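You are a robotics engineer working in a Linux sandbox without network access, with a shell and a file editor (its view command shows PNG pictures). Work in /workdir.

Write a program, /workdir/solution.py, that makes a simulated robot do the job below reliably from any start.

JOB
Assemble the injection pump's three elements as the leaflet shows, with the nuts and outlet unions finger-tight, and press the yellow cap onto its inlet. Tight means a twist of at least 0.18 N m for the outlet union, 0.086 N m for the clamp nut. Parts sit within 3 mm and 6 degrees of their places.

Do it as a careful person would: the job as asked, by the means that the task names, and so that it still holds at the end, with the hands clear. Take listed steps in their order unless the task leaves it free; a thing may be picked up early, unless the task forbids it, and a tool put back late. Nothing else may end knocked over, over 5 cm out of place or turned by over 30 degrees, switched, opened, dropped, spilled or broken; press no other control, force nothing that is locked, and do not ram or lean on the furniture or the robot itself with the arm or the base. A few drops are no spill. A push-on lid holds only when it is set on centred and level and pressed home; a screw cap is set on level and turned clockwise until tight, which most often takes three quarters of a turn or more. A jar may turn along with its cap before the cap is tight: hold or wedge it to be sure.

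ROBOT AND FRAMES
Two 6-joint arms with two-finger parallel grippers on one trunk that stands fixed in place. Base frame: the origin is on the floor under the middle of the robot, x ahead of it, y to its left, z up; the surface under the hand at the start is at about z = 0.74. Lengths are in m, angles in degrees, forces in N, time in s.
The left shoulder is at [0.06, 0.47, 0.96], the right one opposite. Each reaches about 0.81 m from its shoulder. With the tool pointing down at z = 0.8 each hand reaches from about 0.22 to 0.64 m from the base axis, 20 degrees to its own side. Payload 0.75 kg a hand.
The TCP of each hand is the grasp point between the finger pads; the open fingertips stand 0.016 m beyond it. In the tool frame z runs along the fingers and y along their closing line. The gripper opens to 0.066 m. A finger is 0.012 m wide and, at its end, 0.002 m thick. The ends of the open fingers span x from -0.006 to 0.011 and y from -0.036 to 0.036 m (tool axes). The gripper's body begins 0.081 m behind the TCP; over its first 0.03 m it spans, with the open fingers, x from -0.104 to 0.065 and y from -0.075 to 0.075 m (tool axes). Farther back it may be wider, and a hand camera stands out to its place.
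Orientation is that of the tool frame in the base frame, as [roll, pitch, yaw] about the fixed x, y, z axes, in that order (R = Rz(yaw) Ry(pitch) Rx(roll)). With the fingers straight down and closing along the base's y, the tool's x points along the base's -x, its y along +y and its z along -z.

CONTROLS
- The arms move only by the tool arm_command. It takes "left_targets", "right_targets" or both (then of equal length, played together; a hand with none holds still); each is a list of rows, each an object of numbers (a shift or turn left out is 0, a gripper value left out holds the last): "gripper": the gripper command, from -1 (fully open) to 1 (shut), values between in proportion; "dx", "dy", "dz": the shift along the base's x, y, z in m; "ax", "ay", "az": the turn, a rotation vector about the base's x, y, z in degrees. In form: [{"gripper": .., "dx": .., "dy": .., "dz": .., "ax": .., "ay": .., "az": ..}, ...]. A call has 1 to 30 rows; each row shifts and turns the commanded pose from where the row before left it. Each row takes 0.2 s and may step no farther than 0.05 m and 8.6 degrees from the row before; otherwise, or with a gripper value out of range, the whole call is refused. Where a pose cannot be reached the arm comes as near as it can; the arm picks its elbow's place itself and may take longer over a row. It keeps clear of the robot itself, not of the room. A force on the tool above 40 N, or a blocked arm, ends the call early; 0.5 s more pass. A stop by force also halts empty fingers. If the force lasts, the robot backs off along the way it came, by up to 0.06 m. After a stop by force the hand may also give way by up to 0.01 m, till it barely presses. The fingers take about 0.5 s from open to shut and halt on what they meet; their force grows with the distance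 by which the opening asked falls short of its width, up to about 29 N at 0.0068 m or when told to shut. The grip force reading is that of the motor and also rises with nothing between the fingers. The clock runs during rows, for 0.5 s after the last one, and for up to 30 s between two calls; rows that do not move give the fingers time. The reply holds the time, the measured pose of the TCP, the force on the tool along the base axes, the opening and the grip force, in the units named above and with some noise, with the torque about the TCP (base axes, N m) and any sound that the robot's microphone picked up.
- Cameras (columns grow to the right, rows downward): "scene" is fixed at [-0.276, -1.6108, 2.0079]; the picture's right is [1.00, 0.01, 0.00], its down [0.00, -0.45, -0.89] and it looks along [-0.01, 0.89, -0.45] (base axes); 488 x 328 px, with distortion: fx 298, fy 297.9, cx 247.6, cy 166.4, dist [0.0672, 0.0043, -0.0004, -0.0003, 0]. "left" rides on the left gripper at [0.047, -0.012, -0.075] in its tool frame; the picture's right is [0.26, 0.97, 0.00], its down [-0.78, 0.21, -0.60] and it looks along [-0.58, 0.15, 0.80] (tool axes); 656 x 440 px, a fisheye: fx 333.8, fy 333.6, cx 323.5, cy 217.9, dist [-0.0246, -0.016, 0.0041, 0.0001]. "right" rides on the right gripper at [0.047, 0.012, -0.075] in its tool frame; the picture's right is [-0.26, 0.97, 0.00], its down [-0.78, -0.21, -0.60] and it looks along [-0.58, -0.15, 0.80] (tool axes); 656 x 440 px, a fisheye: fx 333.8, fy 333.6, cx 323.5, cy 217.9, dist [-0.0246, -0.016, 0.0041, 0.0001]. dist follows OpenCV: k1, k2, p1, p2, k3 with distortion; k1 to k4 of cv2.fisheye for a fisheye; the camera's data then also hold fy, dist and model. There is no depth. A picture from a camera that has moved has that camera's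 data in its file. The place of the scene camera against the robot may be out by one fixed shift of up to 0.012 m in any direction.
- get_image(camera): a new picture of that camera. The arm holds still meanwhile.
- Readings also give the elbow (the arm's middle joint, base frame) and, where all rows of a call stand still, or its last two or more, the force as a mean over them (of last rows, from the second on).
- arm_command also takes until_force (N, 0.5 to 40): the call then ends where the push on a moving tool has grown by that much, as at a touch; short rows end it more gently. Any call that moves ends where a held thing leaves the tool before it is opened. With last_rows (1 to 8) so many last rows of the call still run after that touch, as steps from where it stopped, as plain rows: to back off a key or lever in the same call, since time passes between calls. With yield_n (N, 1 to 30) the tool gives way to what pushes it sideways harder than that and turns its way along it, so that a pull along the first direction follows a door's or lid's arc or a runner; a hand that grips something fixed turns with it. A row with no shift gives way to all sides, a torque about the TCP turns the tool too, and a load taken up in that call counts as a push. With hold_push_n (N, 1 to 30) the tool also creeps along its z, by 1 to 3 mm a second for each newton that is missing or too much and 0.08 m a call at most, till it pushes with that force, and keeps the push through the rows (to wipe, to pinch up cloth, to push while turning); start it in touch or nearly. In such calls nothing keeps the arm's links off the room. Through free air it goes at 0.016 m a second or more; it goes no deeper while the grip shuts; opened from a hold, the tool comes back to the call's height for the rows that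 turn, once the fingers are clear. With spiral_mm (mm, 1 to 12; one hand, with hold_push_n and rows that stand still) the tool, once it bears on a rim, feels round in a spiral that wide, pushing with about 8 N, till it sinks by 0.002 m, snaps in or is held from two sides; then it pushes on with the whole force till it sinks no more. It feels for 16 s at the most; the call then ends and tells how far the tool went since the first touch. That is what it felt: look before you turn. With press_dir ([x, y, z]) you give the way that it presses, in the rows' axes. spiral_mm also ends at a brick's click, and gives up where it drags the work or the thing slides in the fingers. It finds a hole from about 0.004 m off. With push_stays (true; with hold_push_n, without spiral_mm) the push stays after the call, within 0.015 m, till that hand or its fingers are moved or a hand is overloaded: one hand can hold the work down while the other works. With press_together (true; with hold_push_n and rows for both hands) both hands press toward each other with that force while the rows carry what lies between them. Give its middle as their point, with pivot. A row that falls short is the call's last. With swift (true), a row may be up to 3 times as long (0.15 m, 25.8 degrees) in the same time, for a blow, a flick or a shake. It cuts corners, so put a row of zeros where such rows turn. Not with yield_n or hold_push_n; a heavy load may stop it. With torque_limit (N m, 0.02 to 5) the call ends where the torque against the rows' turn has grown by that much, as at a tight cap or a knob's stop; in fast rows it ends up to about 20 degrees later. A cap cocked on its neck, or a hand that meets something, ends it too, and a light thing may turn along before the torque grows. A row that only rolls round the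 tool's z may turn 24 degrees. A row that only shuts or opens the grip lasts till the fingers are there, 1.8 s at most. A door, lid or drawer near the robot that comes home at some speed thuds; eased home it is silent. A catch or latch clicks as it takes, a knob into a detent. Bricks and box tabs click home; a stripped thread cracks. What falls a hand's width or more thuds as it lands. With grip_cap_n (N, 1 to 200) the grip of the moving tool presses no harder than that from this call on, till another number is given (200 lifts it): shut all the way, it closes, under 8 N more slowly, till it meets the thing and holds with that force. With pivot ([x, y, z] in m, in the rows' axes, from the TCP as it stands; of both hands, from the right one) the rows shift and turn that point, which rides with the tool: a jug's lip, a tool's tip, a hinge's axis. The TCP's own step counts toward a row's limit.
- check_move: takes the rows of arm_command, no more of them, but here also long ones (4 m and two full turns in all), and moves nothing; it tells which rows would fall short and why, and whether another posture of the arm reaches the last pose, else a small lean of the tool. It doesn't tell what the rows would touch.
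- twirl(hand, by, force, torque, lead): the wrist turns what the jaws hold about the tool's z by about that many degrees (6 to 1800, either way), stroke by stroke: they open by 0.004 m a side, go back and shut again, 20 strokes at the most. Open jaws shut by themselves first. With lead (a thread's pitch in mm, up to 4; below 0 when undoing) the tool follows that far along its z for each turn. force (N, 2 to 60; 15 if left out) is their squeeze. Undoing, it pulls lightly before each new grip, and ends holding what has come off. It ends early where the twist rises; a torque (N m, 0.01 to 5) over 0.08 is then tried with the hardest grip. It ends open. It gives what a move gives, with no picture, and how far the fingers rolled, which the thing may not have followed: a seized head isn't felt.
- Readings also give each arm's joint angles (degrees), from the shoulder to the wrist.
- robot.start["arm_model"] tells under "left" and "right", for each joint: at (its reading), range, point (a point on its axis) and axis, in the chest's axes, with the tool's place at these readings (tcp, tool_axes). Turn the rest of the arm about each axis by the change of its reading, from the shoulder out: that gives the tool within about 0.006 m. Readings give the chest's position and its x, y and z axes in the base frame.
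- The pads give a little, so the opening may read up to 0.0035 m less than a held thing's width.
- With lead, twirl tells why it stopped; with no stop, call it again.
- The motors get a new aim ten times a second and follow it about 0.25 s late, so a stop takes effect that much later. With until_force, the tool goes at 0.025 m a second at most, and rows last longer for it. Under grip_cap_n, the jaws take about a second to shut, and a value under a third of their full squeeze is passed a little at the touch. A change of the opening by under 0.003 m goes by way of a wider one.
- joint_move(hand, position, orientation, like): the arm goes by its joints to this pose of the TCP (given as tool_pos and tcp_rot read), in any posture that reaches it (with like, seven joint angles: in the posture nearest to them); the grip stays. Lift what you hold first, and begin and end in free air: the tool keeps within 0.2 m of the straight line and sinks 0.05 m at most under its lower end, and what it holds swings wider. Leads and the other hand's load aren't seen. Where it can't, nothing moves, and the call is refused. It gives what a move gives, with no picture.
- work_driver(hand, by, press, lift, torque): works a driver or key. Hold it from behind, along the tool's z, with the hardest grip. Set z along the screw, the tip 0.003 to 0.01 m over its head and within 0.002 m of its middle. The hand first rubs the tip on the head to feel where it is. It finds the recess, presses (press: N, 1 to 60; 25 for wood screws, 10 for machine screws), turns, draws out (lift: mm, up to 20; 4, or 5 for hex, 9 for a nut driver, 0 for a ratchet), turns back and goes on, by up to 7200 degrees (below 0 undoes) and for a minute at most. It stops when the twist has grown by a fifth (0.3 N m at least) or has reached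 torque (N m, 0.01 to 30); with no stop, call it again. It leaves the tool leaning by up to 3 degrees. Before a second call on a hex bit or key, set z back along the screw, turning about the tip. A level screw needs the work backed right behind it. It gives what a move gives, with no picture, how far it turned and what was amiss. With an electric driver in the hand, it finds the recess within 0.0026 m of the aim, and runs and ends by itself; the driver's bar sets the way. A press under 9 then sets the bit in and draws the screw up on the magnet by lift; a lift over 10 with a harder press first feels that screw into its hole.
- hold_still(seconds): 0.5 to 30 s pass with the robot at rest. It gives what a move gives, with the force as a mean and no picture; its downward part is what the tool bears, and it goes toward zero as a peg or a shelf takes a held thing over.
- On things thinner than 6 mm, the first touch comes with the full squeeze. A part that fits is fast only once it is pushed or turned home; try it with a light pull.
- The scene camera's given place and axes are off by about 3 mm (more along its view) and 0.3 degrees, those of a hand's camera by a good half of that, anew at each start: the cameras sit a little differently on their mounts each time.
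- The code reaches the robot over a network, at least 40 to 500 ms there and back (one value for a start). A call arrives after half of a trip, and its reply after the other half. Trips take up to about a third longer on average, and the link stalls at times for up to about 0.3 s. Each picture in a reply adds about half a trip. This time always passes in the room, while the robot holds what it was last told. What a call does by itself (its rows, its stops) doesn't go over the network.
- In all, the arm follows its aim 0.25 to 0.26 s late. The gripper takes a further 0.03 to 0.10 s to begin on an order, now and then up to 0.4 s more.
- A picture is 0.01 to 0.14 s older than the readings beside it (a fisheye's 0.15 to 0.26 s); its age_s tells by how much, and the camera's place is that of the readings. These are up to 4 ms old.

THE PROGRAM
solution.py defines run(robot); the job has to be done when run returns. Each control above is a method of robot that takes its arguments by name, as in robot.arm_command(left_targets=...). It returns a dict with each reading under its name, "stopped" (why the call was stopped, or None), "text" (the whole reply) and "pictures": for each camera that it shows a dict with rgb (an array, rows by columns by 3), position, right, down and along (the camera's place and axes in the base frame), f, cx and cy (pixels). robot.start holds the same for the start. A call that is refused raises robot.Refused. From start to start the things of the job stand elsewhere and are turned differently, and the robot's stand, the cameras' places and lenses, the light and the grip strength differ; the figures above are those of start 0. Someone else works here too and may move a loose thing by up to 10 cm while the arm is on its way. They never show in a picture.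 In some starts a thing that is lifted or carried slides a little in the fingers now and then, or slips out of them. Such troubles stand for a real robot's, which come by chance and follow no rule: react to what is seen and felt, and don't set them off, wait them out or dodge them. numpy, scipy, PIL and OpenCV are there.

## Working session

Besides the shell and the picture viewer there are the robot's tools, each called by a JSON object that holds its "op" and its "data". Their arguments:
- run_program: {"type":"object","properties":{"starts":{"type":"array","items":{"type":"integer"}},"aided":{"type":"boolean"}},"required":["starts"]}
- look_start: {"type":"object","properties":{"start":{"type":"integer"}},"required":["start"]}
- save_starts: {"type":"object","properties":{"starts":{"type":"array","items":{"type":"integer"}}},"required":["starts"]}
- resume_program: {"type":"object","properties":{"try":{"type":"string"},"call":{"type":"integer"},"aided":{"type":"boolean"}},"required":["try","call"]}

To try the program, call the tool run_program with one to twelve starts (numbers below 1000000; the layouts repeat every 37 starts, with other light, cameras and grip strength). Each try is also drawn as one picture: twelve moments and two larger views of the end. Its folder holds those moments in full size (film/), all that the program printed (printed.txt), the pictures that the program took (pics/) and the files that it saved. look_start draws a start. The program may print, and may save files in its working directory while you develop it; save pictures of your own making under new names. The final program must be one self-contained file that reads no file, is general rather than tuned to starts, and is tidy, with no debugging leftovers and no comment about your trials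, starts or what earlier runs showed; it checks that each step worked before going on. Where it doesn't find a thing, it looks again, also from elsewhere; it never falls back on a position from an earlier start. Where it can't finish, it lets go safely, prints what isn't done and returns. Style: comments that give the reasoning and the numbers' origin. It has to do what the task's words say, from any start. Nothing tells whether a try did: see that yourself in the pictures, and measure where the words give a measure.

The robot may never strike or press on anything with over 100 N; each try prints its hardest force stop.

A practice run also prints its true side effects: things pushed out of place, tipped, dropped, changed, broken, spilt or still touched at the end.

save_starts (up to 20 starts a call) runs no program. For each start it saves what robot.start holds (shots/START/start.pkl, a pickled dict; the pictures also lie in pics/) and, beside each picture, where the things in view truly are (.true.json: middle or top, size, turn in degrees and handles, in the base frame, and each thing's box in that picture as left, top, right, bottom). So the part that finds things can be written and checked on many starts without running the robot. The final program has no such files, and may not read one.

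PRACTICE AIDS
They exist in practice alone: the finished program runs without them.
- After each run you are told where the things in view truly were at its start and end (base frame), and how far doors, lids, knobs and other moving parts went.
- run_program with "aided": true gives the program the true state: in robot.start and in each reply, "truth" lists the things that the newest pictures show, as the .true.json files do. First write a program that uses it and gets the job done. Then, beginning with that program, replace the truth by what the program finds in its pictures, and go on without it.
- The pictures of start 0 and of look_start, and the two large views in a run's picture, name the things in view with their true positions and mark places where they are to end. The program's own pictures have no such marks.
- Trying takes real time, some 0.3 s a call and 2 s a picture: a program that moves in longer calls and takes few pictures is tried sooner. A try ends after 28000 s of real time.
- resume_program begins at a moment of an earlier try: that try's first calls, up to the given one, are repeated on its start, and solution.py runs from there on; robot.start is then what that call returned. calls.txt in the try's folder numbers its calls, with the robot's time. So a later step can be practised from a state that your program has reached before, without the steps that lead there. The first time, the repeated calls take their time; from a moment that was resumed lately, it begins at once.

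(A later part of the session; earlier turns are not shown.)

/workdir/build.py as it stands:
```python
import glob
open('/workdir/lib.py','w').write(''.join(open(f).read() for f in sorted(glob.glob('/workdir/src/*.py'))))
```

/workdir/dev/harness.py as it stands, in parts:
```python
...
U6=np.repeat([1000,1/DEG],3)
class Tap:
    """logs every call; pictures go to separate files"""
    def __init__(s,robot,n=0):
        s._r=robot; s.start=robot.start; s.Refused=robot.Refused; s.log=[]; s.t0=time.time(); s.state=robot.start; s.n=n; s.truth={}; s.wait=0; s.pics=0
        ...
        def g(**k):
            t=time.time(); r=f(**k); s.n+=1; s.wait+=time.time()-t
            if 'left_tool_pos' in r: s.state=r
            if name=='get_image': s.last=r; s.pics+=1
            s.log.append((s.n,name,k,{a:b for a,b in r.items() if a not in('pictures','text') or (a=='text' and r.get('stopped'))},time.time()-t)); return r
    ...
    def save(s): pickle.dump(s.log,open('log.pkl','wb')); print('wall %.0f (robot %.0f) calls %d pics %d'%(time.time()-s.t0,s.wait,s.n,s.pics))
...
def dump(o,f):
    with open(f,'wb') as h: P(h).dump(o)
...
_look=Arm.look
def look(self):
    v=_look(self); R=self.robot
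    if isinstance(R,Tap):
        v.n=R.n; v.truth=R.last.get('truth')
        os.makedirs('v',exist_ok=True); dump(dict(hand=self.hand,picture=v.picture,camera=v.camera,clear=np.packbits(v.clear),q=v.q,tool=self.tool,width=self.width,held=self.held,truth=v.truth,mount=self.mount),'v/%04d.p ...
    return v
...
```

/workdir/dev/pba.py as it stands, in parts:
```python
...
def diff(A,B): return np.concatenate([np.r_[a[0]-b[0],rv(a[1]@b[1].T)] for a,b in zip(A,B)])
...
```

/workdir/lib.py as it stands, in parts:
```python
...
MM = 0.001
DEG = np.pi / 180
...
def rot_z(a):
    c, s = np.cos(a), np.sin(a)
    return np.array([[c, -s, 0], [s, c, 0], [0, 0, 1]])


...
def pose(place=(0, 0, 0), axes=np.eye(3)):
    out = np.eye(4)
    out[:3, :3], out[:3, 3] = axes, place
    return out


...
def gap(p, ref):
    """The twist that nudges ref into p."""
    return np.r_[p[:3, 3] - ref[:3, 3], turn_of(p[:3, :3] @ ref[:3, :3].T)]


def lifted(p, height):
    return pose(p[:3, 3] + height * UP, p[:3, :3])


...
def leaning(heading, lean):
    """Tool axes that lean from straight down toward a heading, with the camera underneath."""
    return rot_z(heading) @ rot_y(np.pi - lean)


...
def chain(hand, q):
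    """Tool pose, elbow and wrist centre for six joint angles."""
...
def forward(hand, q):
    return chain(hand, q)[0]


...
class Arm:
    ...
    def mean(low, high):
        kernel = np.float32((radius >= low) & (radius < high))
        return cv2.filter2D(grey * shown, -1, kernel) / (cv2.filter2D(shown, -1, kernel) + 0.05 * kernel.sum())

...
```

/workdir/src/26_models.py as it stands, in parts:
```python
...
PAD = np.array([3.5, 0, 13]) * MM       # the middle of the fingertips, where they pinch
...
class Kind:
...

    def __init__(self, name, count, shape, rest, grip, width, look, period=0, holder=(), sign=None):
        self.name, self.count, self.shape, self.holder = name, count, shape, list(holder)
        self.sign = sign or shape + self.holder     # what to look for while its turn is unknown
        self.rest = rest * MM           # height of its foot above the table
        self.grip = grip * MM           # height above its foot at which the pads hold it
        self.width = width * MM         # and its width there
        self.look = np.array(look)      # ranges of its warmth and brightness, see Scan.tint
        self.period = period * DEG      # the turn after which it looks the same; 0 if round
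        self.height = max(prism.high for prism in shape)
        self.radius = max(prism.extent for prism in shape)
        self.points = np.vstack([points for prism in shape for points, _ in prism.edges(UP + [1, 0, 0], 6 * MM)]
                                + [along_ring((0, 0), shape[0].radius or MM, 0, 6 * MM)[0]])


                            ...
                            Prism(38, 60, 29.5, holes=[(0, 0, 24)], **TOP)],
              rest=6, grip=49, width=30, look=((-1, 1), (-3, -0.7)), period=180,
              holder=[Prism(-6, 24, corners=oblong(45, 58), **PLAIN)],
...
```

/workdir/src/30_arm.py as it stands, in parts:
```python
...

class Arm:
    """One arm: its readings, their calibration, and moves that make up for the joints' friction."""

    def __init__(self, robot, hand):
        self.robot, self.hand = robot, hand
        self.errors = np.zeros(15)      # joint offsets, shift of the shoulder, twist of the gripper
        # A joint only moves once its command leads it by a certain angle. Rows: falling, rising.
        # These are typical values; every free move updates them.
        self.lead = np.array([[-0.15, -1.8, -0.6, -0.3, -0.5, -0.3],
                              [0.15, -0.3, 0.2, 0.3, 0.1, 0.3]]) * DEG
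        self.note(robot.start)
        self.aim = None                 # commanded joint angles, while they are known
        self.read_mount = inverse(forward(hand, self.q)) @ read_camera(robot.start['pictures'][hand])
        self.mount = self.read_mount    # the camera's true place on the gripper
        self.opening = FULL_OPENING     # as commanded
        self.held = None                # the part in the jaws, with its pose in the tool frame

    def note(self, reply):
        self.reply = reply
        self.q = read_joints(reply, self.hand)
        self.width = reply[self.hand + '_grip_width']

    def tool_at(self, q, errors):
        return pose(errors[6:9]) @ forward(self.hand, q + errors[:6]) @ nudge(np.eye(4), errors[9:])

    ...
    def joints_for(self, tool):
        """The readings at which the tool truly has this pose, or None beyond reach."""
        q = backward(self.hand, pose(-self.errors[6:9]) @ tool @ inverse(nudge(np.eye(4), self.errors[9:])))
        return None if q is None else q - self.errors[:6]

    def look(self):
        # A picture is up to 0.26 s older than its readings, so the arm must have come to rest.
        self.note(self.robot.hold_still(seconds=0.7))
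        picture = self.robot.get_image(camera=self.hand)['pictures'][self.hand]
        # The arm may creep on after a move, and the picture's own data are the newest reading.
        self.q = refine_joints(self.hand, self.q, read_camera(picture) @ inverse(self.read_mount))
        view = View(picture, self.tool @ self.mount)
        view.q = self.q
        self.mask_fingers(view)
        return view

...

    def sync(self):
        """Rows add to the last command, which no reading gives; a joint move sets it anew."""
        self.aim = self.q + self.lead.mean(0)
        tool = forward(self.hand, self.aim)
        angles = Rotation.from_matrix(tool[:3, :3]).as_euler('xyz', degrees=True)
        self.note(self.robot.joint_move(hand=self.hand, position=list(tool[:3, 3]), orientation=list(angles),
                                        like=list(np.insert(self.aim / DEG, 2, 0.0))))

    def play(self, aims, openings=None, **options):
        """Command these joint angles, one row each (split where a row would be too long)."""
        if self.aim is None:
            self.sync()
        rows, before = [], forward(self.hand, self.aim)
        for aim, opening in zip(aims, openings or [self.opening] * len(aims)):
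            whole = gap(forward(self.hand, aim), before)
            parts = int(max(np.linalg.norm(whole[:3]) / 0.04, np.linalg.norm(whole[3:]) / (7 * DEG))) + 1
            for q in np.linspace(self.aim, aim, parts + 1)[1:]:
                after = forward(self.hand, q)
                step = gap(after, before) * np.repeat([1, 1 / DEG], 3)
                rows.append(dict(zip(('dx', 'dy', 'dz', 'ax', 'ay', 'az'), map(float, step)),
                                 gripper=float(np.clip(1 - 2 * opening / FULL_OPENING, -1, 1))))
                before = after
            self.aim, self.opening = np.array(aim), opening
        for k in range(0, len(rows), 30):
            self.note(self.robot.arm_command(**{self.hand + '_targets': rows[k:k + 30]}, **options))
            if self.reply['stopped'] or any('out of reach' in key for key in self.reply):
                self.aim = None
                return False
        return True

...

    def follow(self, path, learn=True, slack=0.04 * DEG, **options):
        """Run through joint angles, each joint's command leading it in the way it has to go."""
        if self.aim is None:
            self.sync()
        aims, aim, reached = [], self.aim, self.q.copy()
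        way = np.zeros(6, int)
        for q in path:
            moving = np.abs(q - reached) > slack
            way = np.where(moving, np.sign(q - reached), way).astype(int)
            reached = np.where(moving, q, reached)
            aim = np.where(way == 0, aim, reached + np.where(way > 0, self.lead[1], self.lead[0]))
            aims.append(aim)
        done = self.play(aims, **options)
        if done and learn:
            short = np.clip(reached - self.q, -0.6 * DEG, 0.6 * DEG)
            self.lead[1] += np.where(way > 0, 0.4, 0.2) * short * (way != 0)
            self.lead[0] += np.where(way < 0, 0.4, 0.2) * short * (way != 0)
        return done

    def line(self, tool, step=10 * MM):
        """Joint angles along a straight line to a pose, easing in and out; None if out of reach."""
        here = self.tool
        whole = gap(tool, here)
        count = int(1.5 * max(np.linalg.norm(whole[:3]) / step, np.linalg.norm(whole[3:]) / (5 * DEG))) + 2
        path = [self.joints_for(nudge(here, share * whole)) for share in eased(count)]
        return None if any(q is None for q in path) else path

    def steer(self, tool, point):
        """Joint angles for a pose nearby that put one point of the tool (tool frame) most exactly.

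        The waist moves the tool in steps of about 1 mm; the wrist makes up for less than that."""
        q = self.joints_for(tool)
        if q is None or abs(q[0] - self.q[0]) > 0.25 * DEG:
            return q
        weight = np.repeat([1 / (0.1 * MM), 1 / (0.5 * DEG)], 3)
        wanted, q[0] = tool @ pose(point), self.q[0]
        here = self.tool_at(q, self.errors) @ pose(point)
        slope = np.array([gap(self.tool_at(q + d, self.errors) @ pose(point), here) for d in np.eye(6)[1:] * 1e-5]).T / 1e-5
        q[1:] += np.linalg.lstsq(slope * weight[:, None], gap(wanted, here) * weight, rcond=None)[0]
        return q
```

```bash
cd /workdir && python3 - <<'EOF'
s=open('src/30_arm.py').read()
a=s.index("        # A joint only moves once"); b=s.index("        self.note(robot.start)")
s=s[:a]+s[b:]
s=s.replace('''class Arm:
''','''# The joints are springs with friction: a joint rests up to BAND to either side of its command plus its
# sag, and creeps toward the middle. Measured with small steps; the load is that of these three masses.
MASSES = (0.8, 0.9, 0.35)       # kg at the elbow, the wrist and the TCP
SAG = np.array([0, 0.156, 0.104, 0, 0.6, 0]) * DEG      # per N m
BAND = np.array([0.16, 0.255, 0.47, 0.2, 0.2, 0.21]) * DEG
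BAND_GROWTH = np.array([0, 0.084, 0, 0, 0, 0]) * DEG    # per N m


class Arm:
''')
a=s.index("    def look(self):"); b=s.index("        picture = self.robot.get_image")
s=s[:a]+'''    def statics(self, q):
        """Per joint, the sag and the half width of the friction band in this posture."""
        def energy(angles):
            tool, elbow, wrist = chain(self.hand, angles)
            return 9.81 * (np.dot(MASSES, [elbow[2], wrist[2], tool[2, 3]]) + burden * tool[2, 3])

        burden = self.held.kind.mass if self.held else 0
        load = np.array([energy(q) - energy(q + d) for d in np.eye(6) * 1e-5]) / 1e-5
        return SAG * load, BAND + BAND_GROWTH * np.abs(load)

    def look(self):
        # A picture is up to 0.26 s older than its readings, so the arm must have come to rest.
        self.rest()
'''+s[b:]
a=s.index("    def sync(self):"); b=s.index("    def play(")
s=s[:a]+'''    def jump(self, aim):
        """Command joint angles outright. Rows only add to the last command, which no reading gives."""
        tool = forward(self.hand, aim)
        angles = Rotation.from_matrix(tool[:3, :3]).as_euler('xyz', degrees=True)
        self.aim = aim
        self.note(self.robot.joint_move(hand=self.hand, position=list(tool[:3, 3]), orientation=list(angles),
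                                        like=list(np.insert(aim / DEG, 2, 0.0))))

    def sync(self):
        self.jump(self.q - self.statics(self.q)[0])

    def rest(self):
        """Put each command in the middle of its band, so that the arm stays where it is."""
        self.sync()

'''+s[b:]
a=s.index("    def follow("); b=s.index("    def line(")
s=s[:a]+'''    def aims_for(self, path, slack=0.03 * DEG):
        """Commands for a run of joint angles: each joint's command leads it in the way it has to go."""
        aims, reached, way = [], self.q, np.zeros(6)
        for q in path:
            moving = np.abs(q - reached) > slack
            way, reached = np.where(moving, np.sign(q - reached), way), np.where(moving, q, reached)
            sag, band = self.statics(reached)
            aims.append(reached - sag + way * band)
        return aims

    def follow(self, path, **options):
        return self.play(self.aims_for(path), **options)

'''+s[b:]
a=s.index("    def steer(")
s=s[:a]+'''    def steer(self, tool, point, tolerance):
        """Joint angles that bring a point of the tool to a pose nearby, moving as few joints as will do.

        The wrist's joints move the tool in finer steps than the others, at the price of a slight tilt."""
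        here = self.tool @ pose(point)
        slope = np.array([gap(self.tool_at(self.q + d, self.errors) @ pose(point), here)
                          for d in np.eye(6) * 1e-5]).T / 1e-5 / tolerance[:, None]
        miss = gap(tool @ pose(point), here) / tolerance
        for joints in ([3, 4, 5], [0, 3, 4, 5], [1, 3, 4, 5], [2, 3, 4, 5], [0, 1, 3, 4, 5], [0, 2, 3, 4, 5]):
            step = np.zeros(6)
            step[joints] = np.linalg.lstsq(slope[:, joints], miss, rcond=None)[0]
            if np.abs(slope @ step - miss).max() < 0.6:
                return self.q + step
        return self.joints_for(tool)


'''
open('src/30_arm.py','w').write(s)
s=open('src/26_models.py').read()
s=s.replace("def __init__(self, name, count, shape, rest, grip, width, look, period=0, holder=(), sign=None):","def __init__(self, name, count, shape, rest, grip, width, look, mass=0.02, period=0, holder=(), sign=None):")
s=s.replace("        self.sign = sign or","        self.mass = mass\n        self.sign = sign or")
s=s.replace("look=((-1, 1), (-3, -0.7)), period=180","look=((-1, 1), (-3, -0.7)), mass=0.15, period=180")
open('src/26_models.py','w').write(s)
EOF
python3 build.py && cat > solution.py <<'EOF'
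import sys; sys.path[:0]=['/workdir','/workdir/dev']
from harness import *
def run(robot):
    R=Tap(robot); D=[]; st=int(os.getcwd().split('start')[-1]); h='left'; rng=np.random.default_rng(0)
    arm=Arm(R,h); H=rot_z(-42*DEG); tol=np.r_[0.3*MM,0.3*MM,2*MM,[1*DEG]*3]; P=PAD+[0.01,0,0.015]
    e=lambda T:(lambda g:np.r_[g[:3]@H,g[3:]@H]*U6)(gap(arm.tool@pose(P),T@pose(P)))
    try:
        T0=pose((0.56,0.03,0.95),leaning(-42*DEG,38*DEG)); arm.jump(arm.joints_for(lifted(T0,0.03))); out=[]; rs=[]
        for i in range(10):
            T=pose(T0[:3,3]+rng.normal(0,0.004,3),T0[:3,:3]); arm.follow(arm.line(lifted(T,0.025))); arm.follow(arm.line(T,4*MM)); a=e(T); arm.rest(); rs.append(e(T)-a); row=[e(T)]
            for k in range(4):
                if np.hypot(*row[-1][:2])>0.35 or abs(row[-1][2])>2:
                    q=arm.steer(T,P,tol)
                    if st==0: arm.jump(arm.aims_for([q])[0])
                    if st==1: arm.follow([q])
                    if st==2: A=arm.aims_for([q])[0]; arm.play(list(np.linspace(arm.aim,A,7)[1:]))
                    if st==3: A=arm.aims_for([q])[0]; arm.jump(A); arm.rest()
                row.append(e(T))
            out.append(row); print(np.hypot(*np.array(row)[:,:2].T),np.array(row)[:,2].round(1))
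        out=np.array(out); print('mean',out[:,0].mean(0),'sd',out[:,0].std(0),'rest',np.mean(rs,0),np.std(rs,0),'end rms',np.sqrt((out[:,-1]**2).mean(0)))
    finally: R.save()
EOF
```

```text
(no output)
```

{"op": "run_program", "data": {"starts": [0,1,2,3]}}

```text
start 0: the program ran to its end; ended at 93 s after 60 calls; force stops 0; side effects: none; picture: runs/018_start0/film.png
truly, at the start (base frame, m): flanged barrel middle [0.65, 0.363, 0.776], turned -90.0 degrees; valve seat middle [0.453, 0.29, 0.751], turned -72.0 degrees; delivery valve middle [0.495, 0.353, 0.759], turned -90.0 degrees; delivery spring middle [0.498, -0.182, 0.755], turned -103.0 degrees; flanged barrel middle [0.65, 0.305, 0.776], turned -90.0 degrees; valve seat middle [0.529, 0.255, 0.751], turned -97.0 degrees; delivery valve middle [0.495, 0.295, 0.759], turned -90.0 degrees; delivery spring middle [0.495, -0.239, 0.755], turned -89.0 degrees; flanged barrel middle [0.65, 0.247, 0.776], turned -90.0 degrees; valve seat middle [0.443, 0.117, 0.751], turned -79.0 degrees; delivery valve middle [0.495, 0.237, 0.759], turned -90.0 degrees; delivery spring middle [0.503, -0.289, 0.755], turned -84.0 degrees; clamp plate middle [0.65, -0.28, 0.759], turned -90.0 degrees; outlet union middle [0.676, -0.125, 0.769], turned -80.0 degrees; outlet union middle [0.575, -0.222, 0.769], turned -90.0 degrees; outlet union middle [0.578, -0.331, 0.769], turned -101.0 degrees
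truly, at the end (base frame, m): flanged barrel middle [0.65, 0.363, 0.776], turned -90.0 degrees; valve seat middle [0.453, 0.29, 0.751], turned -72.0 degrees; delivery valve middle [0.495, 0.353, 0.759], turned -90.0 degrees; delivery spring middle [0.498, -0.182, 0.755], turned -103.0 degrees; flanged barrel middle [0.65, 0.305, 0.776], turned -90.0 degrees; valve seat middle [0.529, 0.255, 0.751], turned -97.0 degrees; delivery valve middle [0.495, 0.295, 0.759], turned -90.0 degrees; delivery spring middle [0.495, -0.239, 0.755], turned -89.0 degrees; flanged barrel middle [0.65, 0.247, 0.776], turned -90.0 degrees; valve seat middle [0.443, 0.117, 0.751], turned -79.0 degrees; delivery valve middle [0.495, 0.237, 0.759], turned -90.0 degrees; delivery spring middle [0.503, -0.289, 0.755], turned -84.0 degrees; clamp plate middle [0.65, -0.28, 0.759], turned -90.0 degrees; outlet union middle [0.676, -0.125, 0.769], turned -80.0 degrees; outlet union middle [0.575, -0.222, 0.769], turned -90.0 degrees; outlet union middle [0.578, -0.331, 0.769], turned -101.0 degrees
[1.33 1.14 0.46 0.49 0.9 ] [-1.3  1.9 -1.5 -0.1  1.1]
[0.48 0.81 1.04 0.17 0.17] [-1.9 -1.4 -0.5 -1.3 -1.3]
[1.65 1.26 0.36 1.61 0.44] [-1.9 -0.5  0.4  0.1  0.4]
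[1.29 0.04 0.04 0.04 0.04] [-3.3 -1.8 -1.8 -1.8 -1.8]
[0.71 1.24 0.81 1.3  0.91] [-2.8 -1.5  1.4  1.5  1.5]
[0.62 1.18 0.95 0.84 0.84] [-0.4  0.5  0.6  0.6  0.6]
[0.82 0.2  0.2  0.2  0.2 ] [-4.6 -0.2 -0.2 -0.2 -0.2]
[0.09 0.09 0.09 0.09 0.09] [-1.9 -1.9 -1.9 -1.9 -1.9]
[0.84 0.72 0.37 0.39 0.32] [-2.2  0.9  0.6  0.7  1. ]
[0.83 0.49 0.42 0.41 0.42] [-0.8 -0.4 -0.1  0.1  0.1]
mean [-0.19 -0.04 -2.1   0.06  0.16 -0.07] sd [0.65 0.68 1.16 0.15 0.13 0.15] rest [-0.12 -0.05 -0.47  0.01  0.03 -0.  ] [0.27 0.21 0.35 0.07 0.08 0.02] end rms [0.42 0.34 1.16 0.18 0.18 0.06]
wall 139 (robot 139) calls 60 pics 0

start 1: the program ran to its end; ended at 92 s after 64 calls; force stops 0; side effects: none; picture: runs/018_start1/film.png
truly, at the start (base frame, m): flanged barrel middle [0.65, 0.363, 0.776], turned -90.0 degrees; valve seat middle [0.551, 0.361, 0.751], turned -93.0 degrees; delivery valve middle [0.495, 0.353, 0.759], turned -90.0 degrees; delivery spring middle [0.488, -0.183, 0.755], turned -84.0 degrees; flanged barrel middle [0.65, 0.305, 0.776], turned -90.0 degrees; valve seat middle [0.443, 0.211, 0.751], turned -110.0 degrees; delivery valve middle [0.495, 0.295, 0.759], turned -90.0 degrees; delivery spring middle [0.503, -0.245, 0.755], turned -83.0 degrees; flanged barrel middle [0.65, 0.247, 0.776], turned -90.0 degrees; valve seat middle [0.564, 0.237, 0.751], turned -118.0 degrees; delivery valve middle [0.495, 0.237, 0.759], turned -90.0 degrees; delivery spring middle [0.491, -0.3, 0.755], turned -83.0 degrees; clamp plate middle [0.65, -0.28, 0.759], turned -90.0 degrees; outlet union middle [0.582, -0.195, 0.769], turned -71.0 degrees; outlet union middle [0.594, -0.276, 0.769], turned -83.0 degrees; outlet union middle [0.569, -0.329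, 0.769], turned -93.0 degrees
truly, at the end (base frame, m): flanged barrel middle [0.65, 0.363, 0.776], turned -90.0 degrees; valve seat middle [0.551, 0.361, 0.751], turned -93.0 degrees; delivery valve middle [0.495, 0.353, 0.759], turned -90.0 degrees; delivery spring middle [0.488, -0.183, 0.755], turned -84.0 degrees; flanged barrel middle [0.65, 0.305, 0.776], turned -90.0 degrees; valve seat middle [0.443, 0.211, 0.751], turned -110.0 degrees; delivery valve middle [0.495, 0.295, 0.759], turned -90.0 degrees; delivery spring middle [0.503, -0.245, 0.755], turned -83.0 degrees; flanged barrel middle [0.65, 0.247, 0.776], turned -90.0 degrees; valve seat middle [0.564, 0.237, 0.751], turned -118.0 degrees; delivery valve middle [0.495, 0.237, 0.759], turned -90.0 degrees; delivery spring middle [0.491, -0.3, 0.755], turned -83.0 degrees; clamp plate middle [0.65, -0.28, 0.759], turned -90.0 degrees; outlet union middle [0.582, -0.195, 0.769], turned -71.0 degrees; outlet union middle [0.594, -0.276, 0.769], turned -83.0 degrees; outlet union middle [0.569, -0.329, 0.769], turned -93.0 degrees
[0.77 0.71 0.58 1.21 0.2 ] [-1.1  1.2  0.6  1.7 -0.2]
[0.71 0.61 0.43 0.22 0.22] [-3.3 -2.9 -1.3 -1.6 -1.6]
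[0.71 0.7  2.46 0.47 0.37] [-2.7 -1.5  2.4 -0.2  0. ]
[0.32 1.31 0.57 0.53 0.95] [-2.5 -0.5  0.5  0.4 -0.2]
[0.53 1.01 1.25 0.95 0.84] [-2.9 -1.7 -1.6  0.1  0.1]
[1.24 1.24 0.59 0.32 0.32] [-4.7 -0.6  0.1 -0.2 -0.2]
[0.59 0.46 0.4  0.57 0.34] [-1.2 -1.  -0.7 -0.5  0. ]
[0.88 1.16 1.59 0.3  0.3 ] [-2.9 -1.6 -0.1 -0.9 -0.9]
[0.14 0.14 0.14 0.14 0.14] [-1.1 -1.1 -1.1 -1.1 -1.1]
[0.38 1.6  0.77 0.66 1.17] [-0.9  1.7  1.7  1.7  1. ]
mean [-0.25  0.01 -2.32 -0.03  0.18 -0.06] sd [0.49 0.42 1.16 0.06 0.11 0.09] rest [-0.1   0.02 -0.46  0.05  0.04 -0.02] [0.29 0.07 0.41 0.03 0.08 0.02] end rms [0.18 0.57 0.77 0.16 0.21 0.16]
wall 138 (robot 137) calls 64 pics 0

start 2: the program ran to its end; ended at 121 s after 61 calls; force stops 0; side effects: none; picture: runs/018_start2/film.png
truly, at the start (base frame, m): flanged barrel middle [0.65, 0.363, 0.776], turned -90.0 degrees; delivery valve middle [0.495, 0.353, 0.759], turned -90.0 degrees; delivery spring middle [0.487, -0.206, 0.755], turned -89.0 degrees; flanged barrel middle [0.65, 0.305, 0.776], turned -90.0 degrees; delivery valve middle [0.495, 0.295, 0.759], turned -90.0 degrees; delivery spring middle [0.501, -0.259, 0.755], turned -94.0 degrees; flanged barrel middle [0.65, 0.247, 0.776], turned -90.0 degrees; valve seat middle [0.545, 0.208, 0.751], turned -97.0 degrees; delivery valve middle [0.495, 0.237, 0.759], turned -90.0 degrees; delivery spring middle [0.492, -0.296, 0.755], turned -97.0 degrees; clamp plate middle [0.65, -0.28, 0.759], turned -90.0 degrees; outlet union middle [0.443, -0.076, 0.769], turned -74.0 degrees; outlet union middle [0.595, -0.205, 0.769], turned -71.0 degrees; outlet union middle [0.465, -0.359, 0.769], turned -87.0 degrees; clamp nut middle [0.552, -0.295, 0.746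], turned -115.0 degrees
truly, at the end (base frame, m): flanged barrel middle [0.65, 0.363, 0.776], turned -90.0 degrees; delivery valve middle [0.495, 0.353, 0.759], turned -90.0 degrees; delivery spring middle [0.487, -0.206, 0.755], turned -89.0 degrees; flanged barrel middle [0.65, 0.305, 0.776], turned -90.0 degrees; delivery valve middle [0.495, 0.295, 0.759], turned -90.0 degrees; delivery spring middle [0.501, -0.259, 0.755], turned -94.0 degrees; flanged barrel middle [0.65, 0.247, 0.776], turned -90.0 degrees; valve seat middle [0.545, 0.208, 0.751], turned -97.0 degrees; delivery valve middle [0.495, 0.237, 0.759], turned -90.0 degrees; delivery spring middle [0.492, -0.296, 0.755], turned -97.0 degrees; clamp plate middle [0.65, -0.28, 0.759], turned -90.0 degrees; outlet union middle [0.443, -0.076, 0.769], turned -74.0 degrees; outlet union middle [0.595, -0.205, 0.769], turned -71.0 degrees; outlet union middle [0.465, -0.359, 0.769], turned -87.0 degrees; clamp nut middle [0.552, -0.295, 0.746], turned -115.0 degrees; leaflet middle [0.882, -0.064, 0.873], turned -84.0 degrees
[0.47 0.13 0.13 0.13 0.13] [-0.7 -0.8 -0.8 -0.8 -0.8]
[0.59 1.17 0.55 0.06 0.06] [-2.6  0.   1.7  0.5  0.5]
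[0.65 0.39 0.32 1.62 1.1 ] [-0.9 -0.8  2.  -3.1 -1.7]
[0.96 1.08 0.8  1.2  1.48] [ 0.2 -1.4 -0.5 -0.6 -0.4]
[1.57 1.64 0.89 1.24 0.55] [-1.8  0.1  1.8  1.7  0. ]
[0.43 0.75 1.37 0.84 0.8 ] [-2.8 -0.4 -0.9  0.6  0.8]
[0.2 0.2 0.2 0.2 0.2] [-0.7 -0.7 -0.7 -0.7 -0.7]
[0.58 1.15 0.26 0.26 0.26] [-1.3  0.7  1.5  1.5  1.5]
[0.79 0.73 1.25 0.58 0.56] [-3.6  0.5  0.4  1.4  0.5]
[0.7  0.9  0.84 0.82 0.69] [-0.4 -0.1  0.3  0.3  0.8]
mean [ 0.1   0.36 -1.47  0.1  -0.    0.  ] sd [0.45 0.51 1.17 0.13 0.13 0.1 ] rest [ 0.02  0.07 -0.34  0.03  0.01 -0.01] [0.08 0.17 0.31 0.04 0.04 0.02] end rms [0.41 0.6  0.92 0.16 0.33 0.12]
wall 184 (robot 183) calls 61 pics 0

start 3: the program ran to its end; ended at 101 s after 87 calls; force stops 0; side effects: none; picture: runs/018_start3/film.png
truly, at the start (base frame, m): flanged barrel middle [0.65, 0.363, 0.776], turned -90.0 degrees; valve seat middle [0.443, 0.368, 0.751], turned -72.0 degrees; delivery spring middle [0.497, -0.22, 0.755], turned -89.0 degrees; flanged barrel middle [0.65, 0.305, 0.776], turned -90.0 degrees; valve seat middle [0.547, 0.335, 0.751], turned -101.0 degrees; delivery valve middle [0.495, 0.295, 0.759], turned -90.0 degrees; delivery spring middle [0.494, -0.272, 0.755], turned -96.0 degrees; flanged barrel middle [0.65, 0.247, 0.776], turned -90.0 degrees; valve seat middle [0.559, 0.26, 0.751], turned -123.0 degrees; delivery spring middle [0.495, -0.308, 0.755], turned -90.0 degrees; clamp plate middle [0.65, -0.28, 0.759], turned -90.0 degrees; outlet union middle [0.448, -0.084, 0.769], turned -75.0 degrees; outlet union middle [0.561, -0.241, 0.769], turned -113.0 degrees; outlet union middle [0.575, -0.317, 0.769], turned -64.0 degrees; clamp nut middle [0.455, -0.359, 0.746], turned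 -54.0 degrees; dust cap middle [0.598, 0.463, 0.748], turned -100.0 degrees
truly, at the end (base frame, m): flanged barrel middle [0.65, 0.363, 0.776], turned -90.0 degrees; valve seat middle [0.443, 0.368, 0.751], turned -72.0 degrees; delivery spring middle [0.497, -0.22, 0.755], turned -89.0 degrees; flanged barrel middle [0.65, 0.305, 0.776], turned -90.0 degrees; valve seat middle [0.547, 0.335, 0.751], turned -101.0 degrees; delivery valve middle [0.495, 0.295, 0.759], turned -90.0 degrees; delivery spring middle [0.494, -0.272, 0.755], turned -96.0 degrees; flanged barrel middle [0.65, 0.247, 0.776], turned -90.0 degrees; valve seat middle [0.559, 0.26, 0.751], turned -123.0 degrees; delivery valve middle [0.495, 0.237, 0.759], turned -90.0 degrees; delivery spring middle [0.495, -0.308, 0.755], turned -90.0 degrees; clamp plate middle [0.65, -0.28, 0.759], turned -90.0 degrees; outlet union middle [0.448, -0.084, 0.769], turned -75.0 degrees; outlet union middle [0.561, -0.241, 0.769], turned -113.0 degrees; outlet union middle [0.575, -0.317, 0.769], turned -64.0 degrees; clamp nut middle [0.455, -0.359, 0.746], turned -54.0 degrees
[0.73 0.36 1.06 0.84 0.3 ] [-0.3  0.3  0.1  0.2  0.9]
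[0.58 0.45 0.46 0.43 0.61] [-0.3 -0.6 -0.3 -0.  -0.2]
[0.57 0.17 0.17 0.17 0.17] [0.2 0.3 0.3 0.3 0.3]
[1.28 0.87 1.24 0.58 0.14] [-2.8  0.1 -0.9  0.2 -0. ]
[0.26 0.26 0.26 0.26 0.26] [-0.7 -0.7 -0.7 -0.7 -0.7]
[0.51 0.47 0.41 0.41 0.5 ] [-0.8 -0.6 -0.5 -0.2 -0. ]
[0.73 1.28 0.59 0.65 0.31] [-1.5  0.4  1.4  1.6  0.7]
[3.31 1.11 0.22 0.22 0.22] [-4.5  1.8  0.8  0.8  0.8]
[0.75 0.19 0.19 0.19 0.19] [-3.9 -1.4 -1.4 -1.4 -1.4]
[0.8  0.81 0.91 0.86 0.5 ] [-4.3  2.  -1.5 -0.2 -0.7]
mean [-0.21 -0.58 -1.89 -0.02  0.1  -0.  ] sd [0.49 0.98 1.71 0.09 0.15 0.16] rest [ 0.08  0.08 -0.04 -0.01 -0.02  0.02] [0.27 0.14 0.41 0.02 0.09 0.03] end rms [0.14 0.33 0.72 0.18 0.18 0.17]
wall 162 (robot 161) calls 87 pics 0
```

```bash
cd /workdir
cat > solution.py <<'EOF'
import sys; sys.path[:0]=['/workdir','/workdir/dev']
from harness import *
def run(robot):
    R=Tap(robot); D=[]; st=int(os.getcwd().split('start')[-1]); h='left'
    arm=Arm(R,h)
    try:
        q0=np.radians([0,35,28,0,70,0]); q0[0]=np.radians(20); arm.jump(q0); arm.note(R.hold_still(seconds=10))
        side=rot_z(-20*DEG)[:,1]
        for s in (0,0.01,0.1,0.3,1,3,10,0):
            out=[]
            for i in range(10):
                d=side*s*MM*(-1)**i; row=dict(dx=d[0],dy=d[1])
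                if st==0: arm.note(R.arm_command(left_targets=[row]))
                if st==1: arm.note(R.arm_command(left_targets=[row]+[dict(dx=0)]*5))
                if st==2: arm.note(R.arm_command(left_targets=[row]+[dict(dz=1e-6),dict(dz=-1e-6)]*2))
                if st==3: arm.jump(q0+np.eye(6)[0]*s*MM/0.6*(i%2==0))
                out.append(arm.q-q0)
            out=np.array(out)/DEG; print(s,'j2',out[:,2].round(1),'sd',np.diff(out,axis=0).std(0)[1:]/1.41)
    finally: R.save()
EOF
```

```text
(no output)
```

{"op": "run_program", "data": {"starts": [0,1,2,3]}}

```text
start 0: the program ran to its end; ended at 97 s after 82 calls; force stops 0; side effects: none; picture: runs/019_start0/film.png
truly, at the start (base frame, m): flanged barrel middle [0.65, 0.363, 0.776], turned -90.0 degrees; valve seat middle [0.453, 0.29, 0.751], turned -72.0 degrees; delivery valve middle [0.495, 0.353, 0.759], turned -90.0 degrees; delivery spring middle [0.498, -0.182, 0.755], turned -103.0 degrees; flanged barrel middle [0.65, 0.305, 0.776], turned -90.0 degrees; valve seat middle [0.529, 0.255, 0.751], turned -97.0 degrees; delivery valve middle [0.495, 0.295, 0.759], turned -90.0 degrees; delivery spring middle [0.495, -0.239, 0.755], turned -89.0 degrees; flanged barrel middle [0.65, 0.247, 0.776], turned -90.0 degrees; valve seat middle [0.443, 0.117, 0.751], turned -79.0 degrees; delivery valve middle [0.495, 0.237, 0.759], turned -90.0 degrees; delivery spring middle [0.503, -0.289, 0.755], turned -84.0 degrees; clamp plate middle [0.65, -0.28, 0.759], turned -90.0 degrees; outlet union middle [0.676, -0.125, 0.769], turned -80.0 degrees; outlet union middle [0.575, -0.222, 0.769], turned -90.0 degrees; outlet union middle [0.578, -0.331, 0.769], turned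 -101.0 degrees
truly, at the end (base frame, m): flanged barrel middle [0.65, 0.363, 0.776], turned -90.0 degrees; valve seat middle [0.453, 0.29, 0.751], turned -72.0 degrees; delivery valve middle [0.495, 0.353, 0.759], turned -90.0 degrees; delivery spring middle [0.498, -0.182, 0.755], turned -103.0 degrees; flanged barrel middle [0.65, 0.305, 0.776], turned -90.0 degrees; valve seat middle [0.529, 0.255, 0.751], turned -97.0 degrees; delivery valve middle [0.495, 0.295, 0.759], turned -90.0 degrees; delivery spring middle [0.495, -0.239, 0.755], turned -89.0 degrees; flanged barrel middle [0.65, 0.247, 0.776], turned -90.0 degrees; valve seat middle [0.443, 0.117, 0.751], turned -79.0 degrees; delivery valve middle [0.495, 0.237, 0.759], turned -90.0 degrees; delivery spring middle [0.503, -0.289, 0.755], turned -84.0 degrees; clamp plate middle [0.65, -0.28, 0.759], turned -90.0 degrees; outlet union middle [0.676, -0.125, 0.769], turned -80.0 degrees; outlet union middle [0.575, -0.222, 0.769], turned -90.0 degrees; outlet union middle [0.578, -0.331, 0.769], turned -101.0 degrees
0 j2 [0.3 0.3 0.3 0.3 0.3 0.3 0.3 0.3 0.3 0.3] sd [0.   0.01 0.   0.   0.  ]
0.01 j2 [0.3 0.3 0.3 0.3 0.3 0.3 0.3 0.3 0.3 0.3] sd [0.   0.   0.   0.   0.01]
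0.1 j2 [-0.3 -0.4  1.1  1.4  1.4  1.4  1.5  1.4  1.3  1.2] sd [0.02 0.35 0.   0.17 0.  ]
0.3 j2 [ 1.2  1.1  0.  -0.1 -0.1 -0.1 -0.   1.   1.   0.9] sd [0.02 0.36 0.01 0.17 0.  ]
1 j2 [0.8 0.6 1.  1.  0.7 0.6 0.6 0.3 0.2 0.2] sd [0.02 0.13 0.01 0.05 0.  ]
3 j2 [-0.   0.1  0.2  0.2  1.   1.1  1.9  1.8  1.2  1.2] sd [0.01 0.28 0.03 0.16 0.03]
10 j2 [1.2 0.8 0.3 0.3 0.3 0.3 0.2 0.3 2.3 1.1] sd [0.04 0.59 0.38 0.31 0.51]
0 j2 [0.9 0.9 0.8 0.8 0.8 0.8 0.7 0.7 0.6 0.6] sd [0.01 0.02 0.   0.01 0.  ]
wall 153 (robot 153) calls 82 pics 0

start 1: the program ran to its end; ended at 169 s after 82 calls; force stops 0; side effects: none; picture: runs/019_start1/film.png
truly, at the start (base frame, m): flanged barrel middle [0.65, 0.363, 0.776], turned -90.0 degrees; valve seat middle [0.551, 0.361, 0.751], turned -93.0 degrees; delivery valve middle [0.495, 0.353, 0.759], turned -90.0 degrees; delivery spring middle [0.488, -0.183, 0.755], turned -84.0 degrees; flanged barrel middle [0.65, 0.305, 0.776], turned -90.0 degrees; valve seat middle [0.443, 0.211, 0.751], turned -110.0 degrees; delivery valve middle [0.495, 0.295, 0.759], turned -90.0 degrees; delivery spring middle [0.503, -0.245, 0.755], turned -83.0 degrees; flanged barrel middle [0.65, 0.247, 0.776], turned -90.0 degrees; valve seat middle [0.564, 0.237, 0.751], turned -118.0 degrees; delivery valve middle [0.495, 0.237, 0.759], turned -90.0 degrees; delivery spring middle [0.491, -0.3, 0.755], turned -83.0 degrees; clamp plate middle [0.65, -0.28, 0.759], turned -90.0 degrees; outlet union middle [0.582, -0.195, 0.769], turned -71.0 degrees; outlet union middle [0.594, -0.276, 0.769], turned -83.0 degrees; outlet union middle [0.569, -0.329, 0.769], turned -93.0 degrees
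truly, at the end (base frame, m): flanged barrel middle [0.65, 0.363, 0.776], turned -90.0 degrees; valve seat middle [0.551, 0.361, 0.751], turned -93.0 degrees; delivery valve middle [0.495, 0.353, 0.759], turned -90.0 degrees; delivery spring middle [0.488, -0.183, 0.755], turned -84.0 degrees; flanged barrel middle [0.65, 0.305, 0.776], turned -90.0 degrees; valve seat middle [0.443, 0.211, 0.751], turned -110.0 degrees; delivery valve middle [0.495, 0.295, 0.759], turned -90.0 degrees; delivery spring middle [0.503, -0.245, 0.755], turned -83.0 degrees; flanged barrel middle [0.65, 0.247, 0.776], turned -90.0 degrees; valve seat middle [0.564, 0.237, 0.751], turned -118.0 degrees; delivery valve middle [0.495, 0.237, 0.759], turned -90.0 degrees; delivery spring middle [0.491, -0.3, 0.755], turned -83.0 degrees; clamp plate middle [0.65, -0.28, 0.759], turned -90.0 degrees; outlet union middle [0.582, -0.195, 0.769], turned -71.0 degrees; outlet union middle [0.594, -0.276, 0.769], turned -83.0 degrees; outlet union middle [0.569, -0.329, 0.769], turned -93.0 degrees
0 j2 [-0.1 -0.1 -0.1 -0.2 -0.2 -0.2 -0.2 -0.2 -0.2 -0.2] sd [0.01 0.02 0.01 0.01 0.  ]
0.01 j2 [-0.2 -0.2 -0.2 -0.2 -0.2 -0.2 -0.2 -0.2 -0.2 -0.3] sd [0.01 0.02 0.   0.01 0.  ]
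0.1 j2 [-0.3 -0.3 -0.3 -0.3 -0.3 -0.3 -0.3 -0.3 -0.3 -0.3] sd [0.01 0.01 0.   0.01 0.  ]
0.3 j2 [-0.3 -0.3 -0.3 -0.3 -0.3 -0.3 -0.3 -0.3 -0.3 -0.3] sd [0. 0. 0. 0. 0.]
1 j2 [-0.2 -0.2 -0.2 -0.2 -0.2 -0.2 -0.4 -0.4 -0.4 -0.2] sd [0.04 0.08 0.   0.04 0.01]
3 j2 [ 0.1 -0.2  0.1 -0.2 -0.7  0.3  0.3  0.8  0.2  0.5] sd [0.1  0.34 0.05 0.22 0.04]
10 j2 [ 0.1  0.1  0.3  0.1 -0.7 -0.8 -0.8 -1.  -1.9 -1.8] sd [0.06 0.26 0.5  0.14 0.59]
0 j2 [-1.9 -1.9 -2.  -2.  -2.  -2.1 -2.1 -2.1 -2.1 -1.8] sd [0.03 0.08 0.   0.02 0.  ]
wall 290 (robot 290) calls 82 pics 0

start 2: the program ran to its end; ended at 156 s after 82 calls; force stops 0; side effects: none; picture: runs/019_start2/film.png
truly, at the start (base frame, m): flanged barrel middle [0.65, 0.363, 0.776], turned -90.0 degrees; delivery valve middle [0.495, 0.353, 0.759], turned -90.0 degrees; delivery spring middle [0.487, -0.206, 0.755], turned -89.0 degrees; flanged barrel middle [0.65, 0.305, 0.776], turned -90.0 degrees; delivery valve middle [0.495, 0.295, 0.759], turned -90.0 degrees; delivery spring middle [0.501, -0.259, 0.755], turned -94.0 degrees; flanged barrel middle [0.65, 0.247, 0.776], turned -90.0 degrees; valve seat middle [0.545, 0.208, 0.751], turned -97.0 degrees; delivery valve middle [0.495, 0.237, 0.759], turned -90.0 degrees; delivery spring middle [0.492, -0.296, 0.755], turned -97.0 degrees; clamp plate middle [0.65, -0.28, 0.759], turned -90.0 degrees; outlet union middle [0.443, -0.076, 0.769], turned -74.0 degrees; outlet union middle [0.595, -0.205, 0.769], turned -71.0 degrees; outlet union middle [0.465, -0.359, 0.769], turned -87.0 degrees; clamp nut middle [0.552, -0.295, 0.746], turned -115.0 degrees
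truly, at the end (base frame, m): flanged barrel middle [0.65, 0.363, 0.776], turned -90.0 degrees; delivery valve middle [0.495, 0.353, 0.759], turned -90.0 degrees; delivery spring middle [0.487, -0.206, 0.755], turned -89.0 degrees; flanged barrel middle [0.65, 0.305, 0.776], turned -90.0 degrees; delivery valve middle [0.495, 0.295, 0.759], turned -90.0 degrees; delivery spring middle [0.501, -0.259, 0.755], turned -94.0 degrees; flanged barrel middle [0.65, 0.247, 0.776], turned -90.0 degrees; valve seat middle [0.545, 0.208, 0.751], turned -97.0 degrees; delivery valve middle [0.495, 0.237, 0.759], turned -90.0 degrees; delivery spring middle [0.492, -0.296, 0.755], turned -97.0 degrees; clamp plate middle [0.65, -0.28, 0.759], turned -90.0 degrees; outlet union middle [0.443, -0.076, 0.769], turned -74.0 degrees; outlet union middle [0.595, -0.205, 0.769], turned -71.0 degrees; outlet union middle [0.465, -0.359, 0.769], turned -87.0 degrees; clamp nut middle [0.552, -0.295, 0.746], turned -115.0 degrees
0 j2 [ 0.1  0.1  0.   0.  -0.   0.   0.   0.   0.   0. ] sd [0.01 0.02 0.   0.01 0.  ]
0.01 j2 [-0.  -0.1 -0.1 -0.1 -0.1 -0.1 -0.1 -0.1 -0.1 -0.1] sd [0.   0.01 0.   0.01 0.  ]
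0.1 j2 [-0.1 -0.1  0.   0.1  0.2  0.   0.  -0.1 -0.1 -0.2] sd [0.02 0.05 0.   0.04 0.01]
0.3 j2 [-0.2 -0.3 -0.4 -0.5 -0.5 -0.3 -0.2 -0.3 -0.3 -0.4] sd [0.02 0.07 0.01 0.05 0.  ]
1 j2 [ 0.   0.  -0.5 -0.4 -0.4 -0.4  0.3  0.2  0.2  0.3] sd [0.03 0.22 0.   0.13 0.01]
3 j2 [0.4 0.3 0.3 0.1 0.1 0.1 0.1 0.5 0.6 0.6] sd [0.03 0.12 0.03 0.06 0.02]
10 j2 [ 0.6  0.6  0.6  0.6  0.3  0.3 -0.3 -0.8 -1.2 -1. ] sd [0.04 0.18 0.46 0.11 0.53]
0 j2 [-1.  -1.  -0.9 -0.9 -0.9 -0.8 -0.8 -0.8 -0.8 -0.8] sd [0.01 0.03 0.   0.02 0.  ]
wall 266 (robot 266) calls 82 pics 0

start 3: the program ran to its end; ended at 77 s after 82 calls; force stops 0; side effects: none; picture: runs/019_start3/film.png
truly, at the start (base frame, m): flanged barrel middle [0.65, 0.363, 0.776], turned -90.0 degrees; valve seat middle [0.443, 0.368, 0.751], turned -72.0 degrees; delivery spring middle [0.497, -0.22, 0.755], turned -89.0 degrees; flanged barrel middle [0.65, 0.305, 0.776], turned -90.0 degrees; valve seat middle [0.547, 0.335, 0.751], turned -101.0 degrees; delivery valve middle [0.495, 0.295, 0.759], turned -90.0 degrees; delivery spring middle [0.494, -0.272, 0.755], turned -96.0 degrees; flanged barrel middle [0.65, 0.247, 0.776], turned -90.0 degrees; valve seat middle [0.559, 0.26, 0.751], turned -123.0 degrees; delivery spring middle [0.495, -0.308, 0.755], turned -90.0 degrees; clamp plate middle [0.65, -0.28, 0.759], turned -90.0 degrees; outlet union middle [0.448, -0.084, 0.769], turned -75.0 degrees; outlet union middle [0.561, -0.241, 0.769], turned -113.0 degrees; outlet union middle [0.575, -0.317, 0.769], turned -64.0 degrees; clamp nut middle [0.455, -0.359, 0.746], turned -54.0 degrees; dust cap middle [0.598, 0.463, 0.748], turned -100.0 degrees
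truly, at the end (base frame, m): flanged barrel middle [0.65, 0.363, 0.776], turned -90.0 degrees; valve seat middle [0.443, 0.368, 0.751], turned -72.0 degrees; delivery spring middle [0.497, -0.22, 0.755], turned -89.0 degrees; flanged barrel middle [0.65, 0.305, 0.776], turned -90.0 degrees; valve seat middle [0.547, 0.335, 0.751], turned -101.0 degrees; delivery valve middle [0.495, 0.295, 0.759], turned -90.0 degrees; delivery spring middle [0.494, -0.272, 0.755], turned -96.0 degrees; flanged barrel middle [0.65, 0.247, 0.776], turned -90.0 degrees; valve seat middle [0.559, 0.26, 0.751], turned -123.0 degrees; delivery valve middle [0.495, 0.237, 0.759], turned -90.0 degrees; delivery spring middle [0.495, -0.308, 0.755], turned -90.0 degrees; clamp plate middle [0.65, -0.28, 0.759], turned -90.0 degrees; outlet union middle [0.448, -0.084, 0.769], turned -75.0 degrees; outlet union middle [0.561, -0.241, 0.769], turned -113.0 degrees; outlet union middle [0.575, -0.317, 0.769], turned -64.0 degrees; clamp nut middle [0.455, -0.359, 0.746], turned -54.0 degrees
0 j2 [-0.6 -0.6 -0.7 -0.7 -0.7 -0.7 -0.7 -0.7 -0.7 -0.8] sd [0.01 0.02 0.   0.01 0.  ]
0.01 j2 [-0.8 -0.8 -0.8 -0.8 -0.8 -0.8 -0.8 -0.8 -0.8 -0.7] sd [0.01 0.01 0.   0.01 0.  ]
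0.1 j2 [-0.7 -0.7 -0.7 -0.7 -0.8 -0.8 -0.8 -0.7 -0.8 -0.8] sd [0.   0.01 0.   0.01 0.  ]
0.3 j2 [-0.8 -0.8 -0.8 -0.8 -0.8 -0.8 -0.8 -0.8 -0.8 -0.8] sd [0.   0.   0.   0.01 0.  ]
1 j2 [0.  0.2 0.1 0.2 0.2 0.3 0.5 0.6 0.6 0.5] sd [0.05 0.07 0.02 0.03 0.02]
3 j2 [0.4 0.2 0.1 0.  0.1 0.2 0.1 0.4 0.4 0.2] sd [0.09 0.1  0.03 0.05 0.04]
10 j2 [ 0.9  0.8  0.9  0.8  0.6  0.7  0.7  0.4 -0.2  0.1] sd [0.1  0.18 0.23 0.13 0.14]
0 j2 [-0.2 -0.2 -0.2 -0.2 -0.2 -0.2 -0.2 -0.2 -0.2 -0.2] sd [0.   0.01 0.   0.01 0.  ]
wall 131 (robot 131) calls 82 pics 0
```

```bash
cd /workdir && cat > solution.py <<'EOF'
import sys; sys.path[:0]=['/workdir','/workdir/dev']
from harness import *
def run(robot):
    R=Tap(robot); D=[]; st=int(os.getcwd().split('start')[-1]); h='left'; rng=np.random.default_rng(0)
    arm=Arm(R,h); H=rot_z(-42*DEG); tol=np.r_[0.3*MM,0.3*MM,3*MM,[1*DEG]*3]; P=PAD+[0.01,0,0.015]
    e=lambda T:(lambda g:np.r_[g[:3]@H,g[3:]@H]*U6)(gap(arm.tool@pose(P),T@pose(P)))
    try:
        T0=pose((0.56,0.03,0.95),leaning(-42*DEG,38*DEG)); arm.jump(arm.joints_for(lifted(T0,0.03))); out=[]; rs=[]
        for i in range(12):
            T=pose(T0[:3,3]+rng.normal(0,0.004,3),T0[:3,:3]); arm.follow(arm.line(lifted(T,0.025))); arm.follow(arm.line(T,4*MM)); arm.rest()
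            T=pose(arm.tool[:3,3]+np.r_[rng.normal(0,0.0008,2),0],T0[:3,:3]); row=[e(T)]; way=np.zeros(6)
            for k in range(5):
                if np.hypot(*row[-1][:2])>0.3:
                    d=arm.steer(T,P,tol)-arm.q; d[np.abs(d)<0.025*DEG]=0; new=np.where(d==0,way,np.sign(d))
                    A=arm.aim+d+(new-way)*arm.statics(arm.q)[1]*0.75; way=new; q=arm.q.copy(); a=arm.aim.copy()
                    if st%4==0: arm.play([A])
                    if st%4==1: arm.play([A]*5)
                    if st%4==2: arm.play(list(np.linspace(arm.aim,A,5)[1:]))
                    if st%4==3: arm.jump(A)
                    D.append((i,k,d,A-a,arm.q-q))
                row.append(e(T))
            out.append(row)
        out=np.array(out); E=np.hypot(out[...,0],out[...,1]); print('rms',np.sqrt((E**2).mean(0)),'ok',(E<0.3).mean(0),'end rms',np.sqrt((out[:,-1]**2).mean(0)))
        pickle.dump(D,open('D.pkl','wb'))
    finally: R.save()
EOF
```

```text
(no output)
```

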